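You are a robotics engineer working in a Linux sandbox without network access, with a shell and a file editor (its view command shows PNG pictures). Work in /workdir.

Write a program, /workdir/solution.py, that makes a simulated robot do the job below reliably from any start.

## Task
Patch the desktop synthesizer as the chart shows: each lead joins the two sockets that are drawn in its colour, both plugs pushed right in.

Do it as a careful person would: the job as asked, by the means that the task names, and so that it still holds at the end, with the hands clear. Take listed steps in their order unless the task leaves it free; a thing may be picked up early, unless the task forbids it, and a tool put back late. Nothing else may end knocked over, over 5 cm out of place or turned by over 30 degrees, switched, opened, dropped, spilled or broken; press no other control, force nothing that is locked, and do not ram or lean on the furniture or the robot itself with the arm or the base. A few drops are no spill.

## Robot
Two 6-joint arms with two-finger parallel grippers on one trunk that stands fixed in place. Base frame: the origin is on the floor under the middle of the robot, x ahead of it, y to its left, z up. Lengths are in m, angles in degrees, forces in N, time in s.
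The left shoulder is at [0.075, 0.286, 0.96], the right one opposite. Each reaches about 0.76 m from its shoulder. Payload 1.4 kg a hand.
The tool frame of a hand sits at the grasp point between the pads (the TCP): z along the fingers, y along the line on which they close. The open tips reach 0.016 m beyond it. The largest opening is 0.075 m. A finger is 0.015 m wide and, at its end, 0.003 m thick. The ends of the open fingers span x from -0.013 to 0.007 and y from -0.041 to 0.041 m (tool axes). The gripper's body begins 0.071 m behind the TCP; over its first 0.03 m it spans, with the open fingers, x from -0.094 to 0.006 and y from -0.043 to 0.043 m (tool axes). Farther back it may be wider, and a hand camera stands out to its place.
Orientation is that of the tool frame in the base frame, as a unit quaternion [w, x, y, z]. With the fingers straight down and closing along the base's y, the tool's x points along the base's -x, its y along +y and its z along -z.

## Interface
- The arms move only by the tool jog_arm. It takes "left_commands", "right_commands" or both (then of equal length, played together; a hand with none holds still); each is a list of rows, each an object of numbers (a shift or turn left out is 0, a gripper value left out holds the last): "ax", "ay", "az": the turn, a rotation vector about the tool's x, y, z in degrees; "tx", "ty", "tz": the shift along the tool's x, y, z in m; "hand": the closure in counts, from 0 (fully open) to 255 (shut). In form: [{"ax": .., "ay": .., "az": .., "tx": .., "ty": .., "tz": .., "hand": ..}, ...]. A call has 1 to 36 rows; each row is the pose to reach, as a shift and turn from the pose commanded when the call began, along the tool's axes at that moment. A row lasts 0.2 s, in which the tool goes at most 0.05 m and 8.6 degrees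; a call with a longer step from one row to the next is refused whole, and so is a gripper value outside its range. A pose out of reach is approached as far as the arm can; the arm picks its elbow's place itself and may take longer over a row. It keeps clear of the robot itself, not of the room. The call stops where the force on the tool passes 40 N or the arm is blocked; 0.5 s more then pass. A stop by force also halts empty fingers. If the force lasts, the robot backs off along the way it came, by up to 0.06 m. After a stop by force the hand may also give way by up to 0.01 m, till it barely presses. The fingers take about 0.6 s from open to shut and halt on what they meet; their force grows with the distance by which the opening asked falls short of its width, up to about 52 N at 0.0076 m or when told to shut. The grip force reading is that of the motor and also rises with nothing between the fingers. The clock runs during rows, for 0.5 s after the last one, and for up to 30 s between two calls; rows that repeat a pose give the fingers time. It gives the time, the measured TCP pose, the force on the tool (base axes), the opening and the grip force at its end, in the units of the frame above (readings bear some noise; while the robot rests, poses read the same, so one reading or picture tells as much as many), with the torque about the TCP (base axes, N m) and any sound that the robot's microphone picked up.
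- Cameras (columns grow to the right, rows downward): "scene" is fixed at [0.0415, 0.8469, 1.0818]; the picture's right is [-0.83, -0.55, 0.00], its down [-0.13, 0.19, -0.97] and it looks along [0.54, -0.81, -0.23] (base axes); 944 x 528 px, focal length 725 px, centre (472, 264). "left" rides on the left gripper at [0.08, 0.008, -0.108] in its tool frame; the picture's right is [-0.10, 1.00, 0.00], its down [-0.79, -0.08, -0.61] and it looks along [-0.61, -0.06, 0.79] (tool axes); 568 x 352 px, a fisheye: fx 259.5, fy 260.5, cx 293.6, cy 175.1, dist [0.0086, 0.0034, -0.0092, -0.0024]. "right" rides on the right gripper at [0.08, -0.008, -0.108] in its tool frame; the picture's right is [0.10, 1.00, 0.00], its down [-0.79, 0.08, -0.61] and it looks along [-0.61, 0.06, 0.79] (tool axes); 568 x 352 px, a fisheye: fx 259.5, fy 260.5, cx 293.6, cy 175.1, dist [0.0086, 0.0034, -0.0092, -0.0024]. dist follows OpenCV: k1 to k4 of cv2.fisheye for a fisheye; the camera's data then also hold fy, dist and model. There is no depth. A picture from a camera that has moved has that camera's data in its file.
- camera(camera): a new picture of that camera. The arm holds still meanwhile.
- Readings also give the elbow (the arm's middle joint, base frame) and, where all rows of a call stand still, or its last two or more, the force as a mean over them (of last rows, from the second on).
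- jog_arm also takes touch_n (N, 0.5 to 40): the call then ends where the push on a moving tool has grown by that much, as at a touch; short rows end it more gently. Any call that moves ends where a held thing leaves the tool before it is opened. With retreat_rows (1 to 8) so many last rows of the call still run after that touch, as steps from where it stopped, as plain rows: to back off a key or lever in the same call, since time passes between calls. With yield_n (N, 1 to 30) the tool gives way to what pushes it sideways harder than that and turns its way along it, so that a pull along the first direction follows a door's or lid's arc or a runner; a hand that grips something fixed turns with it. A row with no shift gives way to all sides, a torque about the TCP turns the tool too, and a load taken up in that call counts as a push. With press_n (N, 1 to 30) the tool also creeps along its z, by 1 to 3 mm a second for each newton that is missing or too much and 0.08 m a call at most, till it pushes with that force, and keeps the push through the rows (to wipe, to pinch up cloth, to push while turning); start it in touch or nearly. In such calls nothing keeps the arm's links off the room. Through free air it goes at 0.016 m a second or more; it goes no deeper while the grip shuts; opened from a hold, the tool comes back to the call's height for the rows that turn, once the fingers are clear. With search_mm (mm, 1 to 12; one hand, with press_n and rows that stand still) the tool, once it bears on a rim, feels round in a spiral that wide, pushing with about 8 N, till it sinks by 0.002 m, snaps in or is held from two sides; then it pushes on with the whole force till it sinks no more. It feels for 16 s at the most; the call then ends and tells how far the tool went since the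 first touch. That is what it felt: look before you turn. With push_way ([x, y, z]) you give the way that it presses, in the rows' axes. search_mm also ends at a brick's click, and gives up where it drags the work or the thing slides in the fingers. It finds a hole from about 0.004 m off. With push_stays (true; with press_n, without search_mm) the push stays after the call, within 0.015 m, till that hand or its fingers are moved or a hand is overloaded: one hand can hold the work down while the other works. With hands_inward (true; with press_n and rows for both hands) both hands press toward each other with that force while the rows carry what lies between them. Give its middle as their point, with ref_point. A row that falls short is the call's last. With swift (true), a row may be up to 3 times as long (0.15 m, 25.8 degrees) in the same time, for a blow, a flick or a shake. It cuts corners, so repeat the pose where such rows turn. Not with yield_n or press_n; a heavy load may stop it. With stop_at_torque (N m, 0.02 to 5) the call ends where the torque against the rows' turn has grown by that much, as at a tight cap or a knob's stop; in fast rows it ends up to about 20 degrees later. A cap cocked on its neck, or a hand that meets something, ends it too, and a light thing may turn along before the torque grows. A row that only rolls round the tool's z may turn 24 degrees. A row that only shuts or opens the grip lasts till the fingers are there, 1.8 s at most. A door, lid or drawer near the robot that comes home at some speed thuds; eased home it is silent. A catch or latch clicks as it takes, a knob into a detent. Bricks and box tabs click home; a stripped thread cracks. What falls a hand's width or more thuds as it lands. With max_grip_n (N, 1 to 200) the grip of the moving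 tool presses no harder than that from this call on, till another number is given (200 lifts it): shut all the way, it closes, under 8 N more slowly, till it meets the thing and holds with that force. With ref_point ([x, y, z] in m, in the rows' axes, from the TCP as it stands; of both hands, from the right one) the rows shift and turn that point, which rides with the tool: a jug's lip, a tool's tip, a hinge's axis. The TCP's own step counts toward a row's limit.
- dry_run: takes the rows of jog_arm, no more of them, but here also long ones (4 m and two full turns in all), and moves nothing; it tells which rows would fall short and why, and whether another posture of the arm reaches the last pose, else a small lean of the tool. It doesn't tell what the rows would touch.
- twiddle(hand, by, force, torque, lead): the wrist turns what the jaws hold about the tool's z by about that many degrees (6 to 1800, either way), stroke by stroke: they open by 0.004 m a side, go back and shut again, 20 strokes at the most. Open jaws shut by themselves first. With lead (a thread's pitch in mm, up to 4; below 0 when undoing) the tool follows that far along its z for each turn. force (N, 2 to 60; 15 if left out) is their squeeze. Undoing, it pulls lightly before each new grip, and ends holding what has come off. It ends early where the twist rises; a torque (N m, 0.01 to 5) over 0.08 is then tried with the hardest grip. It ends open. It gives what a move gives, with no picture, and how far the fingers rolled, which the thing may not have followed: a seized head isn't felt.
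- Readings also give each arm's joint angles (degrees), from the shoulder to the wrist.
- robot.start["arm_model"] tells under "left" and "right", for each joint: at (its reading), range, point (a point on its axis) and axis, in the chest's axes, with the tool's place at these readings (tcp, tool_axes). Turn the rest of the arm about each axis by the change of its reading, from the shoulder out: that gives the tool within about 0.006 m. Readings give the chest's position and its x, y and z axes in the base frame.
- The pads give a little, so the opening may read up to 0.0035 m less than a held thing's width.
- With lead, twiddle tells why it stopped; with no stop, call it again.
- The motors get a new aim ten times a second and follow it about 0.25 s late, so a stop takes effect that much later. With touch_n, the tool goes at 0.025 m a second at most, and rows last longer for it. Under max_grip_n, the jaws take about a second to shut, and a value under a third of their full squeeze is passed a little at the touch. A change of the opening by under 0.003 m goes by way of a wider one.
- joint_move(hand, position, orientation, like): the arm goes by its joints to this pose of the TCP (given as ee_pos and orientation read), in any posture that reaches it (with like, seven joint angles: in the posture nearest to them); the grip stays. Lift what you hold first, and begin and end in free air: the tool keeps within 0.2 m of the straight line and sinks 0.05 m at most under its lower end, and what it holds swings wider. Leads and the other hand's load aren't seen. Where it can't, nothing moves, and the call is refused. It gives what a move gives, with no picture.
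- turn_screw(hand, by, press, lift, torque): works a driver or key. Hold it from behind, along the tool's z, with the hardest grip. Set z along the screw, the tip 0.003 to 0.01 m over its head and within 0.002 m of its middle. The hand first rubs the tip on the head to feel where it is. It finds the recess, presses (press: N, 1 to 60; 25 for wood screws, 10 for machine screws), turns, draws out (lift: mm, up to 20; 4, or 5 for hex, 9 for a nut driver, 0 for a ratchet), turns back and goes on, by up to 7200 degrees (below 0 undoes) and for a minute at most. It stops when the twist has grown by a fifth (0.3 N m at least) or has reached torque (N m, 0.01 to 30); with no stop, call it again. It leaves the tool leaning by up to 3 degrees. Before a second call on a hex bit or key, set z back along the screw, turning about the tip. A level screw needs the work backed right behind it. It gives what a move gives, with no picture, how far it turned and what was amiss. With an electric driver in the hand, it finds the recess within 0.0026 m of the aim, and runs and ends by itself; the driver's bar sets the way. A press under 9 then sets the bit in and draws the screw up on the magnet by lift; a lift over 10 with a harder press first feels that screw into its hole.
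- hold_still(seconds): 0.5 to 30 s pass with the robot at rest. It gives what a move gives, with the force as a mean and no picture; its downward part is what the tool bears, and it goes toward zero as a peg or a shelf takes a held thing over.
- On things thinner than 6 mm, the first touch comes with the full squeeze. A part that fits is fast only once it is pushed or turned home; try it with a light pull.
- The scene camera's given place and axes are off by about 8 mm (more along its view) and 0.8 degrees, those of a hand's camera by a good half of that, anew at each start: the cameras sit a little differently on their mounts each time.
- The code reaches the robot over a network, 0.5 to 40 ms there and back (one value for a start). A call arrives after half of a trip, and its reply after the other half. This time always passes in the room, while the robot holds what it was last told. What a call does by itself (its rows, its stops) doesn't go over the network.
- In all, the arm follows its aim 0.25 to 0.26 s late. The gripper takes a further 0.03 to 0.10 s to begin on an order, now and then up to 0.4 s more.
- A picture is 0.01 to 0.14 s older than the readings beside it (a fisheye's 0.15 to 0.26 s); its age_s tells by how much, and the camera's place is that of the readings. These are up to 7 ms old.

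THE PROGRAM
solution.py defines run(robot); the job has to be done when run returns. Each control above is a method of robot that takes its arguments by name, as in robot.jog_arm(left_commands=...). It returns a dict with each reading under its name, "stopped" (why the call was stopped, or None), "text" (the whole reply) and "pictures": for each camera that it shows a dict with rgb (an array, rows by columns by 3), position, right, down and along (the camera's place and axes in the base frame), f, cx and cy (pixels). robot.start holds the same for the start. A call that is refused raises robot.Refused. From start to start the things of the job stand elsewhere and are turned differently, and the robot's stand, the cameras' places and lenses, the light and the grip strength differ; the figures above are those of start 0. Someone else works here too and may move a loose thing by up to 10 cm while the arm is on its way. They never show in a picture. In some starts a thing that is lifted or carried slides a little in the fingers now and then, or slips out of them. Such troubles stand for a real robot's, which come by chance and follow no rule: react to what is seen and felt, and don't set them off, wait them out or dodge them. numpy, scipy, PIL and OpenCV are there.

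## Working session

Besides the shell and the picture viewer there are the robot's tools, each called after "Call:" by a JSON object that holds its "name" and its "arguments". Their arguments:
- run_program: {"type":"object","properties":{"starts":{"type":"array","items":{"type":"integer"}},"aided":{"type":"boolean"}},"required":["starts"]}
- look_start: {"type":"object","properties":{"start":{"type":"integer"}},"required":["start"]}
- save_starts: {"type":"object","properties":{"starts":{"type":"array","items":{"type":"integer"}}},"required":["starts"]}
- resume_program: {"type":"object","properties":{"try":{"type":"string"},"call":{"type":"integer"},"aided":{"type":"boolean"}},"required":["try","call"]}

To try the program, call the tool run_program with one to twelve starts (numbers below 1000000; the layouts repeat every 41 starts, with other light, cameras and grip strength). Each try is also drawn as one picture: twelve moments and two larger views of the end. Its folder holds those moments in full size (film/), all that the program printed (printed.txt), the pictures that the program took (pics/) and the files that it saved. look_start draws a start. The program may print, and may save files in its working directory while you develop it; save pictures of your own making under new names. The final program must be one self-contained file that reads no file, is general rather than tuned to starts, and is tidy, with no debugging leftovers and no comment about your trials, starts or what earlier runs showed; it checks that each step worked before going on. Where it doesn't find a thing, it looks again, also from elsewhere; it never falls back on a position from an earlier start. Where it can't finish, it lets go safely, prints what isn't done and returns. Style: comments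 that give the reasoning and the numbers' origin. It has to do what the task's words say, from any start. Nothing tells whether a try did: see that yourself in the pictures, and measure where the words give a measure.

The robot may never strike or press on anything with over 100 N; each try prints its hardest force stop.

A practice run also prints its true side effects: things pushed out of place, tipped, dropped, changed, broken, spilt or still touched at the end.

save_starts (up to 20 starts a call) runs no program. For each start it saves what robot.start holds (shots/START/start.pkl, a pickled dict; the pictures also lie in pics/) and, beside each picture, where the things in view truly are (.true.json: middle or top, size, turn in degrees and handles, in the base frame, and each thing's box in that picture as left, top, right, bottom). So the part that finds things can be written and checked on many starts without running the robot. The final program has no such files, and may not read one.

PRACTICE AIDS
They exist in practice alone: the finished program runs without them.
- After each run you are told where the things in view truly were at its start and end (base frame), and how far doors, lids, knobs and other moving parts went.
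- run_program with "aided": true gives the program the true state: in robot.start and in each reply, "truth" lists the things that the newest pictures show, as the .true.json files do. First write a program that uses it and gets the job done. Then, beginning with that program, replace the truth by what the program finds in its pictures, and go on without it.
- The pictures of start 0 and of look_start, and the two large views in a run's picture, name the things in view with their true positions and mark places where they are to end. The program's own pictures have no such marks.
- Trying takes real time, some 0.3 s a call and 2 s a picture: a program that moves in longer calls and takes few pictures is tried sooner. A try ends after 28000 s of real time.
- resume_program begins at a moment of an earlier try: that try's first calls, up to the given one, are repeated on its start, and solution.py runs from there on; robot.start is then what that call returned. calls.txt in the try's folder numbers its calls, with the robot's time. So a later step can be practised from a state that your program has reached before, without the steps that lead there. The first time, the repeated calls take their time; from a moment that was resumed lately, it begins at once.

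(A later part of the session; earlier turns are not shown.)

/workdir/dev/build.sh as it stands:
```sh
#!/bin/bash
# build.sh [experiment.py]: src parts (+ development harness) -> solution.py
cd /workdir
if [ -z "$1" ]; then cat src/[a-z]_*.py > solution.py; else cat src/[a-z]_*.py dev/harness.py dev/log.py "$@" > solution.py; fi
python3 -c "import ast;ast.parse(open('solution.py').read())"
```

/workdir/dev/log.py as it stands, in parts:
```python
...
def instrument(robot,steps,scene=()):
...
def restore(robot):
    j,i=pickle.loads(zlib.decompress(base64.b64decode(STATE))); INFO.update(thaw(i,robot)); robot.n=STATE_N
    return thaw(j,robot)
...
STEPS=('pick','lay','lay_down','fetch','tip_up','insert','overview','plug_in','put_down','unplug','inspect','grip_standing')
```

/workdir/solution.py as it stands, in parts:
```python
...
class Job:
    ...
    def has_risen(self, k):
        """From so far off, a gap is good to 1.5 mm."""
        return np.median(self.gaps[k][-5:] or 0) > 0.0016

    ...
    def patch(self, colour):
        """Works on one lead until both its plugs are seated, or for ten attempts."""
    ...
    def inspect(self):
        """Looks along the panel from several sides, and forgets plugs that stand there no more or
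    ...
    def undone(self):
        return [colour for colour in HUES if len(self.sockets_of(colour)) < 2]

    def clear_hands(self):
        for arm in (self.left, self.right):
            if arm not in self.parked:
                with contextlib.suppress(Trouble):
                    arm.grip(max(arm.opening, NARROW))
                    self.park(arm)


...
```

```bash
cd /workdir && sed -n 285,475p src/f_job.py
```

```text
                    and not self.panel.hides(front, p + R @ arm.mount[1] + UP * 0.008)
                    and all(arm.joints_for(p + UP * h, R, 4 * DEG) is not None for h in (0, 0.06))):
                yield p, R

    def can_grip(self, arm, plug, facing=1, off=0.0, turned=0.0):
        """Whether the arm could grip the plug even if it lay so much nearer, farther or turned."""
        outward = unit(flat(plug.centre - arm.points[0]))
        for far, angle in {(0, 0), (off, 0), (-min(off, 0.015), 0), (0, turned), (0, -turned)}:
            other = Plug(plug.centre + outward * far, turn(UP * angle) @ plug.axis, 1)
            if next(self.grasp_poses(arm, other, facing), None) is None:
                return False
        return True

    def grasp_pose(self, arm, plug, facing=1, spare=0.002):
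        """The first of them that the robot allows, with some room to spare toward its stand."""
        for p, R in self.grasp_poses(arm, plug, facing):
            if arm.allows(*self.route(arm, p + UP * 0.03, R), (p - [spare, 0, 0.007 + spare], R)):
                return p, R
        return None

    def approach_pose(self, arm, pose, plug, height):
        """The grasp pose raised. Near the robot it leans back till the stand hides nothing, as far
        as the hand keeps clear even if the arm sags by 8 mm."""
        rise = upward(pose[1]) * height
        p, R = pose[0] + rise, pose[1]
        for back in np.arange(6, 25, 6) * DEG:
            hidden = meet_level(plug.centre - [0.02, 0, 0], p + R @ arm.mount[1], STAND[1])[0] < STAND[0]
            w = turn(pose[1][:, 1] * back)
            leant = plug.centre + w @ (pose[0] - plug.centre) + rise, w @ pose[1]
            if not hidden or not self.hand_is_clear(leant[0] - UP * 0.008, leant[1]) or arm.joints_for(*leant) is None:
                break
            p, R = leant
        return p, R

    def pick(self, arm, colour, plug, facing, find=find_plugs):
        """Closes in on a lying plug, looking at each height, and lifts it."""
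        heights, looks = [0.06, 0.025, 0.008], 0
        while heights:
            self.expected[colour] = [plug.centre]
            pose = self.grasp_pose(arm, plug, facing)
            if pose is None or looks > 8:
                raise Trouble("the %s plug cannot be gripped as it lies" % colour)
            self.travel(arm, *self.approach_pose(arm, pose, plug, heights[0]), opening=NARROW)
            found = self.note_plugs(self.look(arm), colour, find)
            looks += 1
            if not found:
                raise Trouble("the %s plug is no longer where it was" % colour)
            before, plug = plug, min(found, key=lambda f: np.linalg.norm(f.centre - plug.centre))
            moved = np.linalg.norm(flat(plug.centre - before.centre))
            if moved > 0.015 or plug.axis @ before.axis < np.cos(20 * DEG):
                heights = [0.025, 0.008] if moved < 0.03 else [0.06, 0.025, 0.008]
            else:
                heights.pop(0)
        pose = self.grasp_pose(arm, plug, facing)
        if pose is None:
            raise Trouble("the %s plug cannot be gripped as it lies" % colour)
        # The soft arm is sent 5 mm too deep, so that the fingertips surely reach the table.
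        p, R = pose
        arm.move((p - upward(R) * 0.0055, R), step=0.01, free=False)
        arm.grip(0)
        self.seen[colour] = []
        arm.move((p + upward(R) * 0.04, R))

    def check_hold(self, arm, colour):
        if not arm.holds_plug():
            raise Trouble("the %s hand does not hold the %s plug" % (arm.name, colour))

    def lay(self, arm, colour, hang, behind, landings, goal):
        """Lifts the lead until its other plug hangs free, sets that down at the first of the
        landings that the robot allows, and pays the cable out on the way to the goal pose.
        The free plug hangs `hang` below the hand, and `behind` it as seen from the camera.
        Returns the landing."""
        table = self.panel.table
        p, R = arm.pose()
        # Straight up from close by, the wrist would meet the robot's shoulder, and the lead would
        # hang beside the table's edge.
        p[0] = np.clip(p[0] + 0.05, 0.35, max(p[0], 0.45))
        # From 0.39 m up, the free plug also clears the loops of the leads that are plugged in.
        for landing, level in ((at, h) for at in itertools.islice(landings, 25) for h in (0.39, hang + 0.05)):
            over = np.r_[landing[:2], table] + unit(flat(goal[1][:, 0])) * behind
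            between = np.r_[(0.45 * over + 0.55 * goal[0])[:2], goal[0][2]]
            rise, top = self.above(arm, p, R, table + level), self.above(arm, over, goal[1], table + level)
            down = (self.above(arm, over, goal[1], table + hang - 0.005)
                    + self.above(arm, between, goal[1], table + 0.6 * hang) + [goal])
            if top and arm.allows(*rise, *top, *down):
                break
        else:
            raise Trouble("no way to lay the %s lead" % colour)
        self.expected[colour] = [landing]
        arm.move(*rise, step=0.02)
        arm.move(*top, step=0.015)
        self.robot.hold_still(seconds=2)        # till it has ceased to swing
        arm.move(*down, step=0.015)
        return landing

    def free_place(self, arm, colour, facing):
        """Where this arm can lay a plug so that the left hand can take it: (plug, pose). Once it
        is let go, the cable's twist turns it by up to 45 degrees, so there has to be room."""
        spots = self.map.points[::3, ::3].reshape(-1, 3)
        ground, room = self.map.room(self.panel)(spots), self.map.room(self.panel, colour)(spots)
        far = np.linalg.norm(flat(spots - self.left.points[0]), axis=1)
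        worth = (np.minimum(ground, 0.08) + np.minimum(room, 0.045) + np.minimum(self.panel.gap(spots), 0.13) / 2
                 - 0.4 * np.maximum(far - 0.42, 0) - 0.6 * np.maximum(0.33 - spots[:, 0], 0)
                 - 0.1 * np.abs(spots[:, 1]))
        spots = [spots[i] for i in np.argsort(-worth)[:400] if ground[i] > 0.04 and room[i] > 0.015]
        ways = (180, 150, -150) if facing > 0 else (110, 80, -130)      # the wrist turns 120 degrees either way
        for (off, turned), spot, way in itertools.product(((0.04, 45), (0.02, 20)), spots, ways):
            laid = Plug(spot + UP * RADIUS, heading(way * DEG), 1)
            if self.can_grip(arm, laid, facing, 0.015) and self.can_grip(self.left, laid, 1, off, turned * DEG):
                return laid, next(self.grasp_poses(arm, laid, facing))
        raise Trouble("no free place for the %s lead" % colour)

    def lay_down(self, arm, colour, facing, drop):
        """Lays the held plug where the left hand can take it, and lets go `drop` above the table."""
        if self.sockets_of(colour):
            landings = self.landings(colour, self.sockets_of(colour)[0])
            laid = next((laid for laid in landings if self.grasp_pose(arm, laid)), None)
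            if laid is None:
                raise Trouble("no free place for the %s plug" % colour)
            p, R = self.grasp_pose(arm, laid)
            self.travel(arm, p + UP * 0.05, R)
        else:
            laid, (p, R) = self.free_place(arm, colour, facing)
            ways = np.array([heading(azimuth(-laid.axis) + a) for a in np.arange(-70, 71, 10) * DEG])
            lanes = laid.centre + ways[:, None] * np.linspace(0.08, 0.28, 6)[:, None]
            ground, room = self.map.room(self.panel)(lanes).min(1), self.map.room(self.panel, colour)(lanes).mean(1)
            worth = 3 * np.minimum(ground, 0.06) + np.minimum(room, 0.04) - 0.03 * ways @ laid.axis
            self.lay(arm, colour, 0.335, 0.05, laid.centre + 0.22 * ways[np.argsort(-worth)], (p + UP * 0.035, R))
        arm.move((p + UP * drop, R), step=0.01, free=False)
        arm.grip(NARROW)
        arm.move((p + UP * 0.08, R))
        self.seen[colour], self.expected[colour] = [laid], [laid.centre]

    def grips(self, colour, plugs):
        """The ways to take one of these plugs, best first: (arm, plug, facing). A lead that is
        plugged in at one end cannot be handed over, and no way is tried more than twice."""
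        def misses(grip):
            return sum(grip[::2] == old[::2] and np.linalg.norm(grip[1].centre - old[1].centre) < 0.04
                       for old in self.missed)

        ways = [(self.left, 1)] + [(self.right, 1), (self.right, -1), (self.left, -1)] * (not self.sockets_of(colour))
        grips = [(arm, plug, facing) for arm, facing in ways for plug in plugs]
        return [grip for grip in sorted(grips, key=misses) if misses(grip) < 2]

    def choose_grip(self, colour, find=find_plugs):
        """The best grip that leaves room for what a closer look may show, after a search if need
        be. Failing that, any grip that seems just possible."""
        for search, off in ((False, 0.012), (True, 0.012), (False, 0)):
            if search:
                self.search(colour, find)
            for grip in self.grips(colour, self.seen[colour]):
                if self.can_grip(*grip, off, 10 * DEG * (off > 0)) and self.grasp_pose(*grip, 0.002 + off / 2):
                    return grip
        return None

    def take(self, colour):
        """Gets a loose plug of this colour into the left hand, the pin toward the camera. One that
        points up in the fingers would slide instead of tipping, so it is first laid down anew."""
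        for attempt in range(4):
            grip = self.choose_grip(colour)
            if grip is None:
                break
            arm, plug, facing = grip
            self.missed.append(grip)        # until it has worked
            self.pick(arm, colour, plug, facing)
            self.check_hold(arm, colour)
            self.missed = []
            if arm is self.left and facing == 1:
                held, match = find_held_plug([self.look(arm)], LYING, SPREAD * [0.8, 1.5, 0.6, 2, 1])
                if attempt or match < 0.25 or held[3] < 96 * DEG:
                    return True
            self.lay_down(arm, colour, facing, -0.001)
        return False

    def fetch(self, colour):
        """Takes a lead by its cable and lays it out anew, when neither of its plugs can be gripped."""
        self.seen[colour], self.missed = [], []
        grip = self.choose_grip(colour, find_cable)
        if grip is None:
            raise Trouble("the %s lead is not found within reach" % colour)
        arm, stretch, facing = grip
        self.pick(arm, colour, stretch, facing, find_cable)
        self.lay_down(arm, colour, facing, 0.005)
        self.seen[colour] = []

    def put_down(self, arm, colour):
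        """Lets go of whatever the hand may still hold, be it only the cable: at a socket or near
        the table at once, else on a free place. The plug may stand upright in the fingers, so
        they stop 25 mm higher than for one that lies."""
        if arm is self.left and self.pin and self.pin.may_be_in():
            return self.back_off()
```

```bash
cd /workdir && cat src/e_pin.py && cat dev/ck.sh
```

```text
# ---------------------------------------------------------------- a plug on its way into a socket

FINGERTIP = np.array([0.007, 0.0, 0.016])      # its corner on the camera's side, tool frame
PUSH = 20.0                                    # N; a plug that stands upright snaps in at less


class Pin:
    """The held plug's pin over socket k. Its tip's place is reckoned from the socket's mouth, in
    the panel's axes.

    Seen from the tip, the arm yields 5 to 9 mm for each newton. So a force is made by adding to
    the command what that force bends the joints; the hand then keeps its attitude."""

    def __init__(self, arm, panel, k, held):
        self.arm, self.panel, self.k, self.view = arm, panel, k, None
        self.tip, self.axis, self.angles = held_tip(held), held_axis(held), held[3:]
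        self.J = np.kron(np.eye(2), panel.R.T) @ arm.jacobian(self.tip)
        # The way from which each joint comes. Those of shoulder and wrist that swing the tip
        # sideways come from opposite sides, so that the run-up stays near the socket.
        self.way = np.where(self.shift(-UP) < 0, -1, 1)
        self.way[4] = -self.way[0] * np.sign(self.J[:3, 0] @ self.J[:3, 4])
        p, R = arm.pose()
        # The command that puts the tip on the socket's mouth.
        self.over = arm.reach(p - panel.R @ self.place(), R) + self.way * PLAY

    def shift(self, by, turned=(0, 0, 0)):
        return np.linalg.solve(self.J, np.r_[by, turned])

    def press(self, force, wobble=0.0, rows=2):
        """Additions to a command that press down with this force, circled by a sideways one."""
        circle = [heading(i * np.pi / 4) * min(1, i / 3, (rows - 1 - i) / 3) for i in range(rows)]
        return (wobble * np.array(circle) - UP * force) @ self.J[:3] / STIFFNESS

    def place(self):
        p, R = self.arm.pose()
        return self.panel.local(p + R @ self.tip) - SOCKETS[self.k]

    def is_in(self):
        return self.place()[2] < -0.0025

    def may_be_in(self):
        """Whether the hand is still here, and the plug either in the socket or out of the fingers."""
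        return np.linalg.norm(self.place()) < 0.04 and (self.is_in() or not self.arm.holds_plug())

    def look(self):
        self.view = self.arm.picture()
        self.view.on_panel = self.arm.register(self.view, self.panel)
        return self.view

    def where(self):
        self.look()
        if not self.arm.holds_plug():
            raise Trouble("the plug has left the fingers")
        return self.place()

    def hover(self, place, gain):
        """Brings the tip to a place just over the panel. The joints stick and slip by several
        millimetres, but after the same run-up they stop within 1 mm of the same place."""
        goal, lift, back = self.over + self.shift(place), self.shift(UP * 0.014), self.way * PLAY
        self.arm.play([self.arm.q + 1.5 * lift] * 2 + [goal + a * lift - b * back for a, b in (
            (1, 0), (1, 4), (1, 4), (1, 2), (1, 0), (0.66, 0), (0.33, 0), (0, 0), (0, 0))])
        at = self.where()
        self.over = self.over + gain * self.shift(place - at)
        return at

    def land(self, height, wobble):
        start, down = self.arm.aim, self.shift(-UP * max(height, 0))
        forces = [self.press(0, 0, 1), self.press(2, 0, 1), self.press(4), self.press(5, wobble, 20 if wobble else 1)]
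        self.arm.play([start + down / 2, *(start + down + np.vstack(forces))], pressing=True)
        return self.where()

    def measure(self):
        """The camera tells the way to the tip better than how far off it is; a touch on the flat
        between the rows of sockets tells that."""
        at = self.land(self.hover(np.array([0, 0.014 if self.k > 7 else -0.014, 0.008]), 1)[2], 0)
        if abs(at[2]) > 0.008:
            raise Trouble("the pin does not meet the panel where it should")
        p, R = self.arm.pose()
        sight = p + R @ self.tip - self.view.C
        sight = sight * at[2] / sight[2]
        self.tip, self.over = self.tip - sight @ R, self.over + self.shift(sight @ self.panel.R)

    def find_hole(self):
        """Sets the tip down where the hole most likely is, until it drops in. With a wobble, the
        socket's funnel takes it from 2.4 mm off; each miss rules that much out."""
        places = ground_grid(np.zeros(3), 0.012, 0.0005)
        chance = (1 + ((places[..., :2] / [0.002, 0.003]) ** 2).sum(-1)) ** -2
        for _ in range(12):
            goal = places.reshape(-1, 3)[cv2.GaussianBlur(chance, (0, 0), 3).argmax()]
            at = self.hover(goal + UP * 0.0035, 0.6)
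            if np.linalg.norm(flat(at - goal)) < 0.0022:
                at = self.land(at[2], 2)
                if self.is_in():
                    return
                chance *= np.where(np.linalg.norm(flat(places - at), axis=-1) < 0.0024, 0.1, 1)
        raise Trouble("the pin does not find socket %d" % self.k)

    def let_go(self, colour):
        """Lets the plug stand free in the socket; returns the gap under its rim, if that shows."""
        self.arm.play([self.arm.q] * 2, pressing=True)
        self.arm.grip(0.017)
        return rim_gap(self.look(), self.panel, self.k, colour)

    def regrip(self, higher):
        """Takes hold of it again, so much farther up."""
        arm = self.arm
        p, R = arm.pose()
        if higher:
            arm.move((p + UP * higher, R), free=False)
        arm.grip(0, 30)
        self.tip = (p + R @ self.tip - arm.pose()[0]) @ arm.pose()[1]

    def push(self, force, attitude):
        """Turns the hand about the tip to this attitude and pushes; returns the tip's height."""
        arm = self.arm
        turned = turn_of(attitude @ arm.pose()[1].T) @ self.panel.R
        forces = np.vstack([self.press(7), self.press(10), self.press(13, 1, 8), self.press((13 + force) / 2),
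                            self.press(force, 1.5, 12)])
        arm.play(arm.q + self.shift(-UP * max(PIN + self.place()[2], 0), turned) + forces, pressing=True)
        # Under load the links bend more than the readings tell, so it is eased for the look.
        arm.play([arm.q + self.press(2)[0]] * 3, pressing=True)
        return self.where()[2]

    def push_home(self, colour):
        """The pin drops in by half its length; the rest takes a push. A firm grip would cock the
        plug in the socket, so the hand begins with one that lets it turn upright.

        A cable that is caught under the plug's rim lifts it again by 2 mm once it is let go;
        repeated and leaning pushes mostly squeeze it out. So the plug is home only if it has
        snapped in and then shows no gap. If the rim is hidden, a push must gain no more than the
        1.5 mm by which the pads creep. Returns whether it has snapped in, and whether it is home."""
        arm, upright, before = self.arm, self.arm.pose()[1], np.inf
        arm.grip(0, 14)
        for i, lean in enumerate((0, 0, 0, 7, 0, 0, -7, 0)):
            height = self.push(PUSH if i else 15, upright @ turn([0, -lean * DEG, 0]))
            snapped = arm.heard.rfind("snap") > arm.heard.rfind("pop")
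            fingers = height + (arm.pose()[1] @ (FINGERTIP - self.tip))[2]
            down = snapped and lean == 0
            if down or fingers < 0.003:
                gap = self.let_go(colour)
                if down and i and (before - 0.0015 < height < 0.0012 - PIN if gap is None else gap < 0.001):
                    return True, True
                self.regrip(0.009 * (fingers < 0.003))
            else:
                arm.grip(0, 30)
            before = height if down else np.inf
        return snapped, False

    def draw_out(self):
        """Pulls harder by small steps, for the soft arm leaps up as the plug comes free. Returns
        how it then sits in the fingers."""
        arm, rest, low = self.arm, self.arm.q.copy(), self.place()[2]
        arm.grip(0)
        for force in range(6, 31, 3):
            if self.place()[2] > max(low + 0.004, -0.004):
                break
            arm.play(rest + self.press(-force, 0.7, 8), pressing=True)
        else:
            raise Trouble("the plug does not come out of socket %d" % self.k)
        arm.play([arm.q + self.shift(UP * 0.015)] * 3)
        return np.r_[self.tip - TIP * self.axis, self.angles]
#!/bin/bash
# ck.sh RUN N -> dev/state.py
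cd /workdir; python3 - "$1" "$2" <<'PY'
import sys,glob,base64,pickle
b=pickle.load(open(glob.glob('runs/%s*/ck.pkl'%sys.argv[1])[0],'rb'))[int(sys.argv[2])]
open('dev/state.py','w').write('STATE=%r\nSTATE_N=%s\n'%(base64.b64encode(b),sys.argv[2]))
PY
```

```bash
cd /workdir && cat dev/log.py | head -80 && dev/ck.sh 064_start90 845 && cat > dev/e65.py <<'EOF'
def experiment(robot):
    instrument(robot,STEPS,('insert',))
    job=restore(robot)
    print('seated',job.seated, {k:job.has_risen(k) for k in job.gaps})
    job.patch('purple'); job.patch('green'); job.patch('yellow')
    for group in ((8,1,11,14,6),(10,13)):
        for k in group:
            if k in job.seated:
                c=job.seated[k]
                del job.seated[k]; job.gaps[k]=[.003]*5
                job.patch(c)
    job.inspect(); job.clear_hands()
    print('undone',job.undone())
EOF
dev/build.sh dev/state.py dev/e65.py && tail -15 solution.py | cut -c1-150
```

```text
import base64, zlib
def freeze(o):
    if isinstance(o,TableMap): return ('OBJ','TableMap',{'label':o.label.astype(np.uint8),'z':float(o.points[0,0,2])})
    if isinstance(o,(Job,Arm,Panel,Plug,Pin)): return ('OBJ',type(o).__name__,{k:freeze(v) for k,v in o.__dict__.items() if k not in ('robot','arm') and not isinstance(v,View)})
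    if isinstance(o,dict): return {k:freeze(v) for k,v in o.items()}
    if isinstance(o,list): return [freeze(v) for v in o if not (isinstance(v,tuple) and v and isinstance(v[0],Arm))]
    if isinstance(o,set): return ('SET',[a.name if isinstance(a,Arm) else a for a in o])
    return o
def thaw(o,robot):
    if isinstance(o,tuple) and o and isinstance(o[0],str) and o[0]=='OBJ':
        if o[1]=='TableMap':
            m=TableMap(Panel([0,0,o[2]['z']+CASE_HEIGHT],0)); m.label=o[2]['label'].astype(int); return m
        c=globals()[o[1]]; x=c.__new__(c); x.__dict__={k:thaw(v,robot) for k,v in o[2].items()}
        if c in (Job,Arm): x.robot=robot
        if c is Job:
            x.parked={getattr(x,n) for n in x.parked}
            if 'pins' in x.__dict__:
                x.visited=set(x.pins); x.pin=None; x.landed=[]; x.missed=[]
            if x.pin: x.pin.arm=x.left
        return x
    if isinstance(o,tuple) and o and isinstance(o[0],str) and o[0]=='SET': return set(o[1])
    if isinstance(o,dict): return {k:thaw(v,robot) for k,v in o.items()}
    if isinstance(o,list): return [thaw(v,robot) for v in o]
    return o
LOG=[]; CK={}; INFO={}; STACK=[]
def cnt(v):
    if not hasattr(v,'counts'): return {None:'-',True:'on',False:'OFF'}[getattr(v,'on_panel',None)]
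    (a,b),h=v.counts; return '%d/%d %d/%d h%d%s'%(*a,*b,h,'' if getattr(v,'on_panel',True) else ' OFF')
MOVES=[]
def instrument(robot,steps,scene=()):
    count={'left':0,'right':0}
    def near_truth(job,arm):
        if not robot.truth: return None
        sy=things(robot,'synth')
        if sy: INFO['TP']=Panel([*sy[0]['centre'][:2],.7815],sy[0]['yaw']*DEG)
        if 'TP' not in INFO: return None
        p,R=arm.pose(); best=None
        for t in things(robot,'patch plug'):
            c=job.panel.world(INFO['TP'].local(np.array(t['centre']))); d=(c-p)@R
            if best is None or np.linalg.norm(d)<np.linalg.norm(best[0]): best=(d,t,c)
        return best if best and np.linalg.norm(best[0])<.1 else None
    pic=Arm.picture
    def picture(arm):
        v=pic(arm); count[arm.name]+=1; v.tag=(arm.name,count[arm.name]); return v
    Arm.picture=picture
    play=Arm.play
    def play2(arm,path,opening=None,**o):
        q0,a0=arm.q.copy(),arm.aim.copy(); r=play(arm,path,opening,**o)
        MOVES.append(dict(n=robot.n,arm=arm.name,q0=q0,a0=a0,path=np.array(path),q=arm.q.copy(),o=list(o),where=list(STACK))); return r
    Arm.play=play2
    def show(x):
        if isinstance(x,Arm): return x.name
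        if isinstance(x,float): return '%.2f'%x
        if isinstance(x,tuple): return '%d/%d'%(round(x[0]/DEG),round(x[1]/DEG)) if len(x)==2 and isinstance(x[0],float) else ''
        if isinstance(x,np.ndarray) and len(x)==5: return ''
        if isinstance(x,Plug): return '%s/%d'%(x.centre[:2].round(3),azimuth(x.axis)/DEG)
        return str(x.round(3) if isinstance(x,np.ndarray) else x)
    def logview(self,arm,r):
        INFO['job']=None; t=near_truth(self,arm); s=''; lean=np.arcsin(-arm.pose()[1][2,0])/DEG
        if t: s='%s %s tilt %d lean %.0f z %.0f'%(t[1]['name'][:3],(t[0]*1e3).round(1),t[1]['tilt'],lean,t[1]['centre'][2]*1e3)
        print('#%d      %s%d %s'%(robot.n,r.tag[0][0],r.tag[1],cnt(r)),s,'@'+STACK[-1][:3] if STACK else '')
        LOG.append(dict(tag=r.tag,n=robot.n,where=list(STACK),R=r.R,C=r.C,hand=r.hand,white=r.white,opening=arm.opening,panel=(self.panel.centre,self.panel.yaw),truth=robot.truth,near=t,lean=lean,seated=dict(getattr(self,'seated',{}))))
    wh=Pin.where
    def wh2(self):
        r=wh(self); logview(self,self.arm,self.view); return r
    Pin.where=wh2
    def wrapm(name):
        f=getattr(Job,name)
        def g(self,*a,**k):
            if name!='look':
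                print('#%d %s%s'%(robot.n,' '*len(STACK),name),*[show(x) for x in a if (isinstance(x,tuple) or not isinstance(x,(list,View)) and not hasattr(x,'send') and not callable(x) and np.ndim(x)<2)])
                CK.setdefault(robot.n,zlib.compress(pickle.dumps((freeze(self),freeze(INFO)))))
            STACK.append(name)
            try: r=f(self,*a,**k)
            except Trouble as e: print('#%d !! %s: %s'%(robot.n,name,e)); raise
            finally: STACK.pop()
            if name=='look': logview(self,a[0],r)
            if name in scene: robot.camera(camera='scene')
            return r
        setattr(Job,name,g)
STATE=b'eJztXQV8E0kXT2q4uxc9tKwl2SC7HMWLHXrYQYFCipRSWlyKFAoUKBDkgMOdO4odzgaHw92lOBzuDl+yM5tkk9k0SZOm5b753ZFmszL/N/Of9+bNm7fRPjM6n5XLDCXOu0nNBto47wZ9Om
STATE_N=845
def experiment(robot):
    instrument(robot,STEPS,('insert',))
    job=restore(robot)
    print('seated',job.seated, {k:job.has_risen(k) for k in job.gaps})
    job.patch('purple'); job.patch('green'); job.patch('yellow')
    for group in ((8,1,11,14,6),(10,13)):
        for k in group:
            if k in job.seated:
                c=job.seated[k]
                del job.seated[k]; job.gaps[k]=[.003]*5
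                job.patch(c)
    job.inspect(); job.clear_hands()
    print('undone',job.undone())
```

Call:
{"name": "resume_program", "arguments": {"try": "064_start90", "call": 845, "aided": true}}

```text
start 90: the program ran to its end; ended at 2766 s after 1146 calls; force stops 0; side effects: none; picture: runs/065_start90/film.png
truly, at the start (base frame, m): red patch lead middle [0.463, -0.06, 0.743]; red patch plug middle [0.285, -0.067, 0.745], turned -83.0 degrees; red patch plug middle [0.641, -0.052, 0.745], turned 97.0 degrees; blue patch lead middle [0.495, -0.114, 0.743]; blue patch plug middle [0.319, -0.143, 0.745], turned -76.0 degrees; blue patch plug middle [0.67, -0.084, 0.745], turned 103.0 degrees; green patch lead middle [0.46, -0.16, 0.743]; green patch plug middle [0.283, -0.179, 0.745], turned -79.0 degrees; green patch plug middle [0.637, -0.141, 0.745], turned 99.0 degrees; yellow patch lead middle [0.495, -0.235, 0.743]; yellow patch plug middle [0.317, -0.235, 0.745], turned -84.0 degrees; yellow patch plug middle [0.673, -0.235, 0.745], turned 95.0 degrees; purple patch lead middle [0.495, -0.26, 0.743]; purple patch plug middle [0.317, -0.26, 0.745], turned -84.0 degrees; purple patch plug middle [0.673, -0.26, 0.745], turned 95.0 degrees; desktop synthesizer middle [0.519, 0.236, 0.767], turned -75.0 degrees
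truly, at the end (base frame, m): red patch lead middle [0.516, 0.288, 0.816]; red patch plug middle [0.502, 0.328, 0.794], turned 23.0 degrees; red patch plug middle [0.457, 0.278, 0.794], turned 107.0 degrees; blue patch lead middle [0.529, 0.162, 0.802]; blue patch plug middle [0.548, 0.149, 0.794], turned -117.0 degrees; blue patch plug middle [0.442, 0.159, 0.751], turned 172.0 degrees; green patch lead middle [0.538, 0.228, 0.815]; green patch plug middle [0.53, 0.221, 0.794], turned 19.0 degrees; green patch plug middle [0.466, 0.242, 0.794], turned 139.0 degrees; yellow patch lead middle [0.566, 0.154, 0.814]; yellow patch plug middle [0.495, 0.135, 0.794], turned 2.0 degrees; yellow patch plug middle [0.54, 0.185, 0.794], turned 145.0 degrees; purple patch lead middle [0.49, 0.337, 0.813]; purple patch plug middle [0.493, 0.364, 0.794], turned 17.0 degrees; purple patch plug middle [0.438, 0.35, 0.794], turned 159.0 degrees; desktop synthesizer middle [0.518, 0.236, 0.767], turned -75.0 degrees
```

```bash
cd /workdir && grep -nE "grip_standing|!!|seat |unplug|insert|undone|patch|seated|inspect" runs/065_start90/printed.txt | cut -c1-160; echo; tail -120 runs/065_start90/printed.txt | cut -c1-150
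```

```text
1:seated {10: 'red', 8: 'purple', 11: 'green', 6: 'blue', 13: 'blue', 14: 'yellow', 1: 'red'} {1: np.False_, 10: np.False_, 0: np.True_, 8: np.False_, 4: np.Tru
3:#845  grip_standing purple 0
11:#865  insert purple 0  0/0
35:#898  grip_standing green 4
43:#917  insert green 4  0/0
65:#948  grip_standing yellow 5
73:#967  insert yellow 5  0/0
95:#998  grip_standing purple 8
103:#1018  insert purple 8  0/0
125:#1049  grip_standing red 1
133:#1069  insert red 1  0/0
155:#1100  grip_standing green 11
163:#1120  insert green 11  0/0
185:#1151  grip_standing yellow 14
193:#1170  insert yellow 14  0/0
215:#1201  grip_standing blue 6
223:#1220  insert blue 6  0/0
294:#1323 !! insert: the plug has left the fingers
295:#1323 !! plug_in: the plug has left the fingers
299:#1327  grip_standing blue 6
315:#1344  unplug blue 13
316:#1344   grip_standing blue 13
330:#1372  grip_standing blue 6
346:#1409 !! tip_up: the left hand does not hold the blue plug
347:#1409 !! plug_in: the left hand does not hold the blue plug
350:#1412  grip_standing blue 6
366:#1451 !! pick: the blue plug cannot be gripped as it lies
367:#1451 !! plug_in: the blue plug cannot be gripped as it lies
370:#1454  grip_standing blue 6
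394:#1522  insert blue 6  0/0
416:#1553  grip_standing blue 13
433:#1570  unplug blue 6
434:#1570   grip_standing blue 6
445:#1595  insert blue 6  0/0
467:#1626  grip_standing blue 13
484:#1643  unplug blue 6
485:#1643   grip_standing blue 6
497:#1671  grip_standing blue 6
518:#1730 !! tip_up: the left hand does not hold the blue plug
519:#1730 !! plug_in: the left hand does not hold the blue plug
522:#1733  grip_standing blue 6
548:#1803  insert blue 6  0/0
572:#1836  grip_standing blue 13
588:#1853  unplug blue 6
589:#1853   grip_standing blue 6
598:#1878  insert blue 6  0/0
631:#1924 !! insert: the left arm cannot reach [0.53  0.113 0.917]
632:#1924 !! plug_in: the left arm cannot reach [0.53  0.113 0.917]
634:#1925 !! put_down: the left arm cannot reach [0.529 0.113 0.917]
636:#1926 !! put_down: the left arm cannot reach [0.529 0.113 0.918]
638:#1927 !! put_down: the left arm cannot reach [0.529 0.113 0.917]
640:#1928  grip_standing red 10
648:#1948  insert red 10  0/0
669:#1979 inspect
675:undone ['blue']

#1816      l270 on blu [-0.8 -0.4 24.8] tilt 1 lean 32 z 812 @ins
      hover [-0.   0.4  4. ]
#1818      l271 on blu [-0.8 -0.3 25.2] tilt 1 lean 32 z 800 @ins
      landed [ 0.   0.2 -7.7]
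      cable 0.00
   |#1820 heard: snap
#1822      l272 on blu [-0.8 -0.4 25. ] tilt 1 lean 32 z 794 @ins
      pushed 15 depth [  0.    0.4 -13.8]
      gap None
#1829      l274 on blu [-0.6 -0.6 25.3] tilt 0 lean 32 z 794 @ins
      pushed 20 depth [  0.8  -0.  -13.5]
      gap None
#1835      l276 on  @ins
#1836 plug_in blue
#1836  grip_standing blue 13
#1839      l277 on  @gri
#1841      l278 on yel [ 12.5 -35.7  62.2] tilt 0 lean 27 z 794 @gri
#1841  overview left [0.393 0.04  0.749]
#1843      l279 on  @ove
#1843  overview left [0.548 0.141 0.784]
   gaps 6 1.6
#1845      l280 on  @ove
#1845  overview left [0.391 0.194 0.784]
#1847      l281 on  @ove
#1847  overview left [0.406 0.406 0.784]
#1849      l282 on  @ove
#1849  overview left [0.511 0.02  0.784]
#1851      l283 on  @ove
#1851  overview left [0.546 0.236 0.784]
#1853      l284 on gre [46.2 -2.6 87.9] tilt 0 lean 8 z 794 @ove
#1853  unplug blue 6
#1853   grip_standing blue 6
#1856      l285 on  @gri
#1858      l286 on blu [ 8.9  1.9 63.9] tilt 1 lean 28 z 794 @gri
#1860      l287 on blu [ 4.4  1.4 34.3] tilt 1 lean 27 z 794 @gri
#1862      l288 on blu [ 3.7  2.4 23.6] tilt 1 lean 27 z 794 @gri
#1865      l289 on blu [ 5.5  0.3 18.1] tilt 1 lean 28 z 794 @gri
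   |#1871 heard: pop
      drawn out
#1873  lay left blue 0.25 0.08 
#1878  insert blue 6  0/0
#1880      l290 on blu [ 4.6  0.  18.1] tilt 1 lean 28 z 864 @ins
#1882      l291 on blu [ 5.3  0.4 18.4] tilt 1 lean 28 z 842 @ins
      held [ 4.9 -0.1 18.9] [26.9  0.4] score 0.39
#1885      l292 on blu [ 5.2 -0.2 18.5] tilt 1 lean 27 z 818 @ins
      hover [  0.6 -14.9   9.8]
#1887      l293 on blu [ 5.4  0.1 17.7] tilt 0 lean 27 z 808 @ins
      landed [ -0.7 -16.1  -0.8]
#1889      l294 on blu [ 5.5  0.2 17.8] tilt 1 lean 27 z 812 @ins
      hover [-1.1  0.8  4.1]
#1891      l295 on blu [ 5.2 -0.1 18.8] tilt 1 lean 27 z 799 @ins
      landed [-0.3 -0.2 -8.2]
      cable 0.28
      drawn out
#1898      l296 on blu [ 4.9 -0.4 19.2] tilt 1 lean 27 z 867 @ins
#1900      l297 on blu [ 5.4  0.1 19.8] tilt 1 lean 27 z 838 @ins
      held [ 6.   0.2 16.4] [28.4 -0. ] score 0.31
#1903      l298 on blu [ 5.1  0.3 18.3] tilt 2 lean 29 z 814 @ins
      hover [ -0.5 -12.9   7.2]
#1905      l299 on blu [ 4.5  0.3 18.1] tilt 3 lean 29 z 808 @ins
      landed [ -2.  -14.7   0.8]
#1907      l300 on blu [ 4.9  0.5 18.3] tilt 2 lean 29 z 811 @ins
      hover [ 1.2 -0.1  3.3]
#1909      l301 on blu [ 5.2  0.6 18. ] tilt 3 lean 29 z 800 @ins
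      landed [ 0.6 -0.8 -7.7]
      cable 0.00
   |#1911 heard: snap
#1913      l302 on blu [ 5.6  0.4 18. ] tilt 3 lean 29 z 794 @ins
      pushed 15 depth [  0.1  -0.5 -13.6]
      gap 0.1
#1920      l304 on blu [ 5.7 -0.3 18.5] tilt 2 lean 29 z 794 @ins
      pushed 20 depth [ -0.5  -1.5 -13.6]
      gap 0.2
#1924 !! insert: the left arm cannot reach [0.53  0.113 0.917]
#1924 !! plug_in: the left arm cannot reach [0.53  0.113 0.917]
#1924 put_down left blue
#1925 !! put_down: the left arm cannot reach [0.529 0.113 0.917]
#1925 put_down left blue
#1926 !! put_down: the left arm cannot reach [0.529 0.113 0.918]
#1926 put_down left blue
#1927 !! put_down: the left arm cannot reach [0.529 0.113 0.917]
#1928 plug_in red
#1928  grip_standing red 10
#1931      l306 on  @gri
#1933      l307 on red [ 7.7  0.2 60.9] tilt 0 lean 27 z 794 @gri
#1935      l308 on red [ 0.1  0.3 32. ] tilt 0 lean 27 z 794 @gri
#1937      l309 on red [-2.5  0.3 19.6] tilt 0 lean 26 z 794 @gri
#1940      l310 on red [ 7.6  0.6 21.6] tilt 0 lean 27 z 794 @gri
   |#1946 heard: pop
      drawn out
#1948  insert red 10  0/0
#1950      l311 on red [ 8.   0.3 21.8] tilt 1 lean 27 z 863 @ins
#1952      l312 on red [ 7.4  0.7 21.5] tilt 1 lean 27 z 839 @ins
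      held [ 7.9 -0.1 22.1] [29.3  0.6] score 0.36
#1955      l313 on red [ 7.9  0.5 21.6] tilt 0 lean 29 z 817 @ins
      hover [ 0.5 15.3  8.5]
#1957      l314 on red [ 7.8  0.6 21.4] tilt 0 lean 29 z 808 @ins
      landed [ 0.3 14.3 -0.7]
#1959      l315 on red [ 8.   0.6 21.4] tilt 0 lean 29 z 812 @ins
      hover [0.8 0.1 4.1]
#1961      l316 on red [ 7.6  0.6 22. ] tilt 0 lean 29 z 803 @ins
      landed [-0.2 -0.4 -4.6]
      cable 0.00
   |#1963 heard: snap
#1965      l317 on red [ 7.7  0.4 21.6] tilt 1 lean 29 z 794 @ins
      pushed 15 depth [ -0.2   0.1 -13.9]
      gap 0.1
#1972      l319 on red [ 8.2  0.6 21.4] tilt 0 lean 29 z 794 @ins
      pushed 20 depth [ -0.1   0.4 -13.9]
      gap 0.1
#1978      l321 on  @ins
#1979 inspect
#1981      l322 on pur [39.1 17.  78.3] tilt 0 lean 26 z 794 @ins
#1983      l323 on red [ 30.4 -32.6  84.1] tilt 0 lean 25 z 794 @ins
#1985      l324 on gre [28.8 12.6 79.8] tilt 0 lean 25 z 794 @ins
#1987      l325 on yel [  4.4 -24.   92.8] tilt 0 lean 25 z 794 @ins
#1989      l326 on yel [19.9 -7.5 84.6] tilt 0 lean 25 z 794 @ins
undone ['blue']
calls 1991
                                                                                                                                                      
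```

View /workdir/runs/065_start90/film.png

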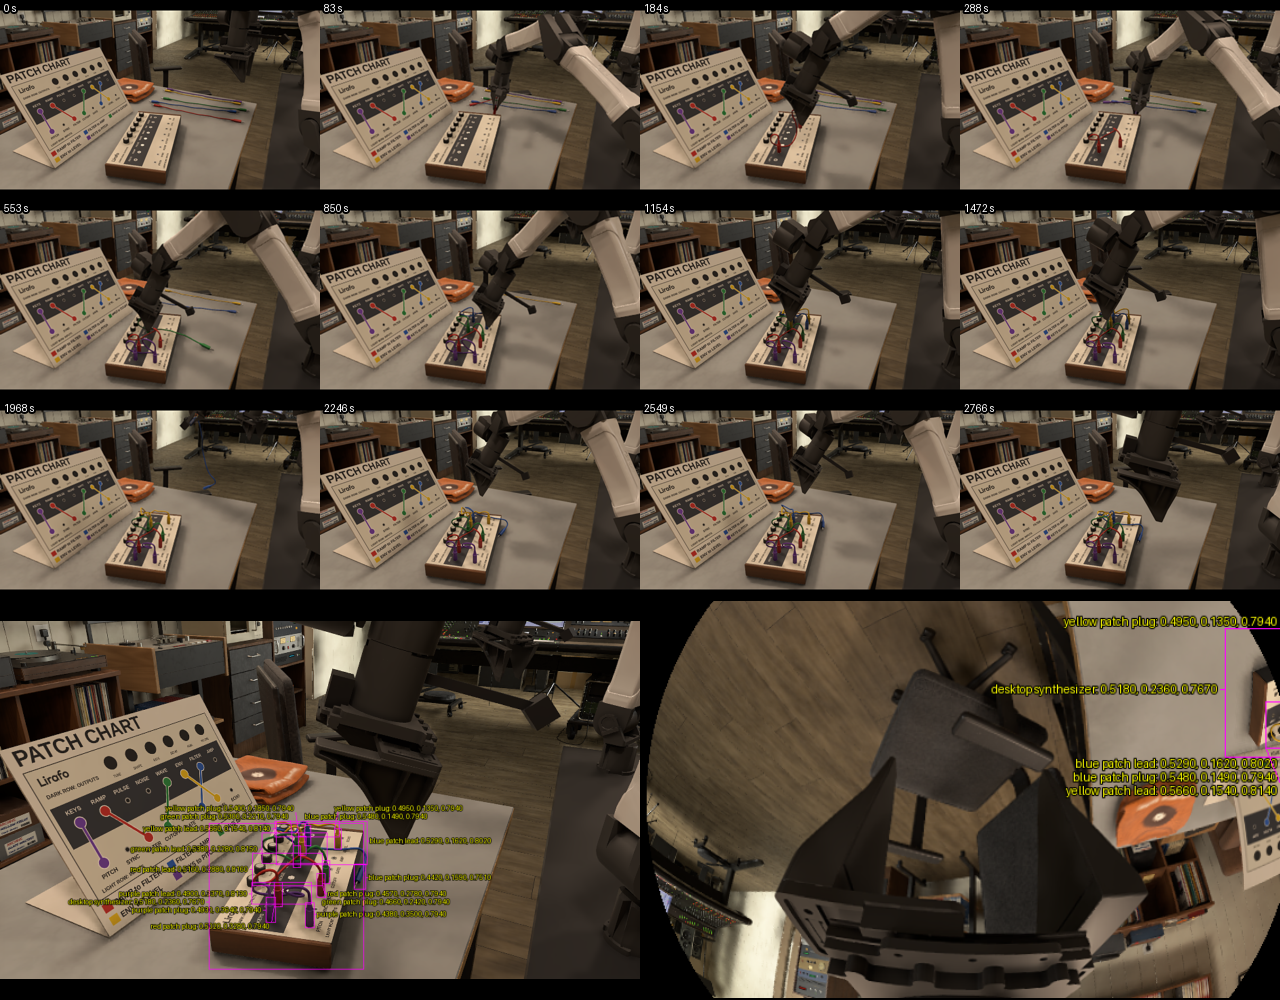

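```bash
cd /workdir && sed -n 215,420p runs/065_start90/printed.txt | cut -c1-110
```

```text
#1201  grip_standing blue 6
#1204      l114 on  @gri
#1206      l115 on blu [ 9.9 -1.2 62.1] tilt 0 lean 28 z 794 @gri
#1208      l116 on blu [-1.5 -0.7 32.3] tilt 0 lean 26 z 794 @gri
#1210      l117 on blu [ 2.1  1.1 21.9] tilt 0 lean 27 z 794 @gri
#1213      l118 on blu [ 1.2  1.2 20.4] tilt 0 lean 27 z 794 @gri
   |#1218 heard: pop
      drawn out
#1220  insert blue 6  0/0
#1222      l119 on blu [ 0.9  0.5 19.7] tilt 13 lean 26 z 850 @ins
#1224      l120 on blu [ 3.1  0.4 20.5] tilt 12 lean 27 z 840 @ins
      held [ 6.2  1.3 15.2] [30.7  5.5] score 0.36
#1227      l121 on blu [ 3.3  1.  19.6] tilt 6 lean 32 z 821 @ins
      hover [-1.3 -7.1 15.2]
#1229      l122 on blu [ 2.7  0.6 19.6] tilt 7 lean 31 z 808 @ins
      landed [-1.7 -7.6  1.8]
#1231      l123 on blu [ 2.5  0.6 19.8] tilt 7 lean 31 z 811 @ins
      hover [ 0.6 -1.9  3.1]
#1233      l124 on blu [ 2.9  0.7 20. ] tilt 8 lean 31 z 807 @ins
      landed [ 1.1 -0.6 -0.5]
#1235      l125 on blu [ 3.5  0.2 19.5] tilt 8 lean 31 z 809 @ins
      hover [ 0.5 -0.2  1.3]
#1237      l126 on blu [ 3.1  0.2 19.9] tilt 8 lean 31 z 811 @ins
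      hover [2.5 2.1 3.4]
#1239      l127 on blu [ 3.3  0.7 20. ] tilt 8 lean 31 z 812 @ins
      hover [1.1 2.7 4.7]
#1241      l128 on blu [ 3.3  0.3 19.8] tilt 9 lean 31 z 807 @ins
      landed [ 0.7  2.8 -0.6]
#1243      l129 on blu [ 3.1  0.4 19.9] tilt 8 lean 31 z 810 @ins
      hover [-3.4 -0.4  2.4]
#1245      l130 on blu [ 3.6 -0.2 19.5] tilt 9 lean 31 z 807 @ins
      landed [-2.7 -0.1 -0.7]
#1247      l131 on blu [ 3.9  0.2 19.5] tilt 9 lean 32 z 813 @ins
      hover [ 1.6 -0.6  5.5]
#1249      l132 on blu [ 3.7  0.6 19.4] tilt 9 lean 32 z 813 @ins
      hover [ 0.1 -0.2  5.3]
#1251      l133 on blu [ 3.7 -0.1 19.1] tilt 9 lean 32 z 811 @ins
      hover [-0.4 -3.   3. ]
#1253      l134 on blu [ 3.7  0.5 19.7] tilt 9 lean 32 z 807 @ins
      landed [ 0.3 -3.5 -0.4]
#1255      l135 on blu [ 3.8 -0.3 19.7] tilt 9 lean 31 z 811 @ins
      hover [-1.6  0.7  3.5]
#1257      l136 on blu [ 3.4 -0.3 19.4] tilt 9 lean 31 z 810 @ins
      hover [-1.2  1.6  2.1]
#1259      l137 on blu [ 3.7 -0.1 19.5] tilt 9 lean 31 z 803 @ins
      landed [-2.7  3.1 -4.7]
      cable 0.00
#1263      l138 on blu [ 0.7  0.2 11.5] tilt 16 lean 32 z 800 @ins
      pushed 15 depth [ -1.7   7.4 -15.9]
#1267      l139 on blu [ 0.8  0.  11. ] tilt 16 lean 31 z 800 @ins
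      pushed 20 depth [ -2.4   7.2 -16.4]
#1271      l140 on blu [-0.1  0.  10.6] tilt 16 lean 31 z 800 @ins
      pushed 20 depth [ -2.3   6.5 -17.2]
#1275      l141 on blu [-0.3  0.3 11. ] tilt 9 lean 39 z 800 @ins
      pushed 20 depth [ -2.2   8.4 -16.7]
#1279      l142 on blu [-0.8 -0.2  8. ] tilt 14 lean 30 z 800 @ins
      pushed 20 depth [ -2.4   6.6 -19.7]
#1283      l143 on blu [-0.6  0.5  8.1] tilt 13 lean 31 z 800 @ins
      pushed 20 depth [ -2.    6.7 -19.6]
#1287      l144 on blu [-0.8  0.   7.7] tilt 14 lean 23 z 800 @ins
      pushed 20 depth [ -1.9   1.  -19.6]
#1291      l145 on blu [-1.2 -0.   7.8] tilt 6 lean 31 z 799 @ins
      pushed 20 depth [ -2.2   3.2 -21.1]
      drawn out
#1300      l146 on blu [-1.4 -1.3  7.9] tilt 8 lean 27 z 860 @ins
#1302      l147 on blu [-1.2 -0.6  7.8] tilt 6 lean 30 z 848 @ins
      held [-1.3  1.3  8.5] [31.6  4.2] score 0.37
#1305      l148 on blu [-1.2 -0.5  7.8] tilt 7 lean 33 z 827 @ins
      hover [ 5.1  2.4 18.3]
#1307      l149 on blu [-1.3 -0.7  7.9] tilt 6 lean 33 z 808 @ins
      landed [ 3.6  1.2 -0.6]
#1309      l150 on blu [-0.7 -0.2  8. ] tilt 7 lean 33 z 812 @ins
      hover [-0.6  1.6  4.4]
#1311      l151 on blu [-0.3 -0.8  7.7] tilt 7 lean 32 z 803 @ins
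      landed [-4.  -0.2 -4.6]
      cable 0.00
#1315      l152 on blu [-2.  -0.3  2.8] tilt 6 lean 33 z 800 @ins
      pushed 15 depth [ -4.4   1.8 -12.7]
      gap 7.2
#1323 !! insert: the plug has left the fingers
#1323 !! plug_in: the plug has left the fingers
#1323 put_down left blue
#1326      l155 on  @put
#1327 plug_in blue
#1327  grip_standing blue 6
#1330      l156 on  @gri
#1332      l157 on blu [-1.3  8.8 57.4] tilt 12 lean 28 z 809 @gri
#1332  overview left [0.484 0.162 0.784]
#1334      l158 on  @ove
#1334  overview left [0.548 0.141 0.784]
#1336      l159 on blu [-37.1  18.8  90.7] tilt 12 lean 8 z 809 @ove
#1336  overview left [0.391 0.194 0.784]
#1338      l160 on  @ove
#1338  overview left [0.406 0.406 0.784]
#1340      l161 on  @ove
#1340  overview left [0.511 0.02  0.784]
   gaps 14 1.5
#1342      l162 on  @ove
#1342  overview left [0.546 0.236 0.784]
#1344      l163 on  @ove
#1344  unplug blue 13
#1344   grip_standing blue 13
   gaps 13 1.4
   gaps 14 2.0
#1347      l164 on  @gri
#1349      l165 on blu [ 8.2  2.1 62.7] tilt 1 lean 28 z 794 @gri
#1351      l166 on blu [ 2.5 -0.6 32.5] tilt 1 lean 27 z 794 @gri
#1353      l167 on blu [-0.9 -0.5 19.4] tilt 1 lean 27 z 794 @gri
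#1356      l168 on blu [ 3.1  0.1 21.7] tilt 1 lean 27 z 794 @gri
   |#1361 heard: pop
      drawn out
#1362  put_down left blue
#1363   lay_down left blue 1 0.03
#1363    lay left blue 0.34 0.05 
#1372 plug_in blue
#1372  grip_standing blue 6
#1375      l169 on  @gri
   gaps 14 1.4
#1377      l170 on yel [58.9 -1.7 39.7] tilt 1 lean 27 z 794 @gri
#1377  overview right [0.33  0.    0.749]
#1380      r1 -  @ove
#1382  pick left blue [0.374 0.005]/-116 1
#1385      l171 - blu [ 1.  -5.3 72.9] tilt 90 lean -8 z 746 @pic
#1388      l172 - blu [ 0.7 -1.3 38.8] tilt 90 lean -8 z 746 @pic
#1391      l173 - blu [ 4.2  2.1 23.8] tilt 90 lean -8 z 746 @pic
#1396      l174 - blu [ 6.1 -0.5 12.7] tilt 90 lean -8 z 785 @plu
      held [11.1  0.   9.2] [84.9  0.5] score 0.38
#1396  tip_up blue 1
#1399      l175 - blu [11.6  1.9 12.1] tilt 59 lean 24 z 826 @tip
#1401      l176 on blu [10.3  1.  11.7] tilt 60 lean 23 z 778 @tip
   |#1406 stopped in row 4 (left hand): the held thing left the tool; the commanded pose is now the measured o
#1409 !! tip_up: the left hand does not hold the blue plug
#1409 !! plug_in: the left hand does not hold the blue plug
#1409 put_down left blue
#1412 plug_in blue
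#1412  grip_standing blue 6
#1415      l177 on  @gri
#1417      l178 on yel [58.7 -1.4 38.7] tilt 1 lean 27 z 794 @gri
#1417  overview right [0.514 0.01  0.839]
#1420      r2 on  @ove
#1422  pick left blue [ 0.482 -0.03 ]/96 1
#1425      l179 - blu [37.7 -0.5 68.5] tilt 89 lean 24 z 746 @pic
#1428      l180 - blu [14.2  3.7 37. ] tilt 89 lean 16 z 746 @pic
#1431      l181 - blu [10.6  0.8 14.2] tilt 89 lean 24 z 746 @pic
#1436      l182 - blu [13.3  0.3  9.2] tilt 90 lean 24 z 783 @plu
      held [10.8 -0.1  9. ] [110.6   1.5] score 0.26
#1436  lay_down left blue 1 -0.00
#1436   lay left blue 0.34 0.05 
#1445  pick left blue [0.345 0.   ]/180 1
#1448      l183 - blu [-6.8  1.7 73.6] tilt 72 lean -7 z 749 @pic
#1451      l184 - blu [-7.  44.7 38.9] tilt 90 lean -8 z 745 @pic
#1451 !! pick: the blue plug cannot be gripped as it lies
#1451 !! plug_in: the blue plug cannot be gripped as it lies
#1451 put_down left blue
#1454 plug_in blue
#1454  grip_standing blue 6
#1457      l185 on  @gri
#1459      l186 on yel [60.3 -1.4 36.4] tilt 1 lean 27 z 794 @gri
#1459  overview right [ 0.354 -0.033  0.749]
#1462      r3 -  @ove
#1463  pick right blue [0.353 0.017]/120 1
#1466      r4 on blu [ 1.9  4.5 72.2] tilt 90 lean -8 z 746 @pic
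#1469      r5 on blu [ 4.9 -2.1 40.9] tilt 90 lean -8 z 746 @pic
#1472      r6 - blu [10.4 -1.1 22.8] tilt 90 lean -8 z 746 @pic
#1476  lay_down right blue 1 -0.00
#1476   lay right blue 0.34 0.05 
#1486  pick left blue [0.345 0.   ]/180 1
#1489      l187 - blu [-3.7 -0.1 73.4] tilt 90 lean -8 z 746 @pic
#1492      l188 - blu [ 2.5  5.3 39.7] tilt 90 lean -8 z 746 @pic
#1495      l189 - blu [ 5.1  1.8 18.9] tilt 90 lean -8 z 746 @pic
#1500      l190 - blu [ 6.7  1.9 13.2] tilt 96 lean -8 z 783 @plu
      held [10.6 -0.   9.3] [89.1  1. ] score 0.35
#1500  tip_up blue 1
#1502      l191 - blu [10.2 -0.2 11.1] tilt 65 lean 23 z 828 @tip
#1504      l192 on blu [10.7  0.7 11. ] tilt 66 lean 23 z 781 @tip
#1514      l193 on blu [-2.5  0.6 22.9] tilt 24 lean 13 z 783 @tip
#1516      l194 on blu [-1.6 -0.1 23.4] tilt 15 lean 23 z 813 @tip
      held [-2.  -0.5 22.2] [34.1 -1.7] score 0.41
#1517  lay left blue 0.25 0.08 
#1522  insert blue 6  0/0
#1524      l195 on blu [-3.2 -0.8 22.6] tilt 1 lean 34 z 863 @ins
#1526      l196 on blu [-2.2  0.1 22.4] tilt 1 lean 34 z 841 @ins
      held [-2.  -0.6 22.2] [33.3 -1.7] score 0.46
#1529      l197 on blu [-3.   0.2 22.8] tilt 2 lean 33 z 818 @ins
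      hover [  0.4 -12.1  10. ]
#1531      l198 on blu [-2.9 -0.5 22.3] tilt 2 lean 33 z 808 @ins
      landed [ -1.  -13.7  -0.4]
#1533      l199 on blu [-2.8  0.2 22.6] tilt 3 lean 33 z 811 @ins
      hover [-1.4  0.3  3.3]
#1535      l200 on blu [-3.4 -0.1 22.4] tilt 2 lean 33 z 801 @ins
      landed [ 0.5  0.5 -7.2]
      cable 0.00
   |#1537 heard: snap
#1539      l201 on blu [-3.   0.3 22.4] tilt 2 lean 34 z 794 @ins
      pushed 15 depth [  0.5  -0.1 -14. ]
      gap None
#1546      l203 on blu [-3.7  0.2 22.6] tilt 1 lean 33 z 794 @ins
      pushed 20 depth [ -0.8  -1.5 -14.9]
      gap None
#1552      l205 on  @ins
#1553 plug_in blue
#1553  grip_standing blue 13
#1556      l206 on  @gri
#1558      l207 on yel [  9.5 -37.4  61.8] tilt 1 lean 27 z 794 @gri
#1558  overview left [0.393 0.04  0.749]
#1560      l208 on  @ove
```

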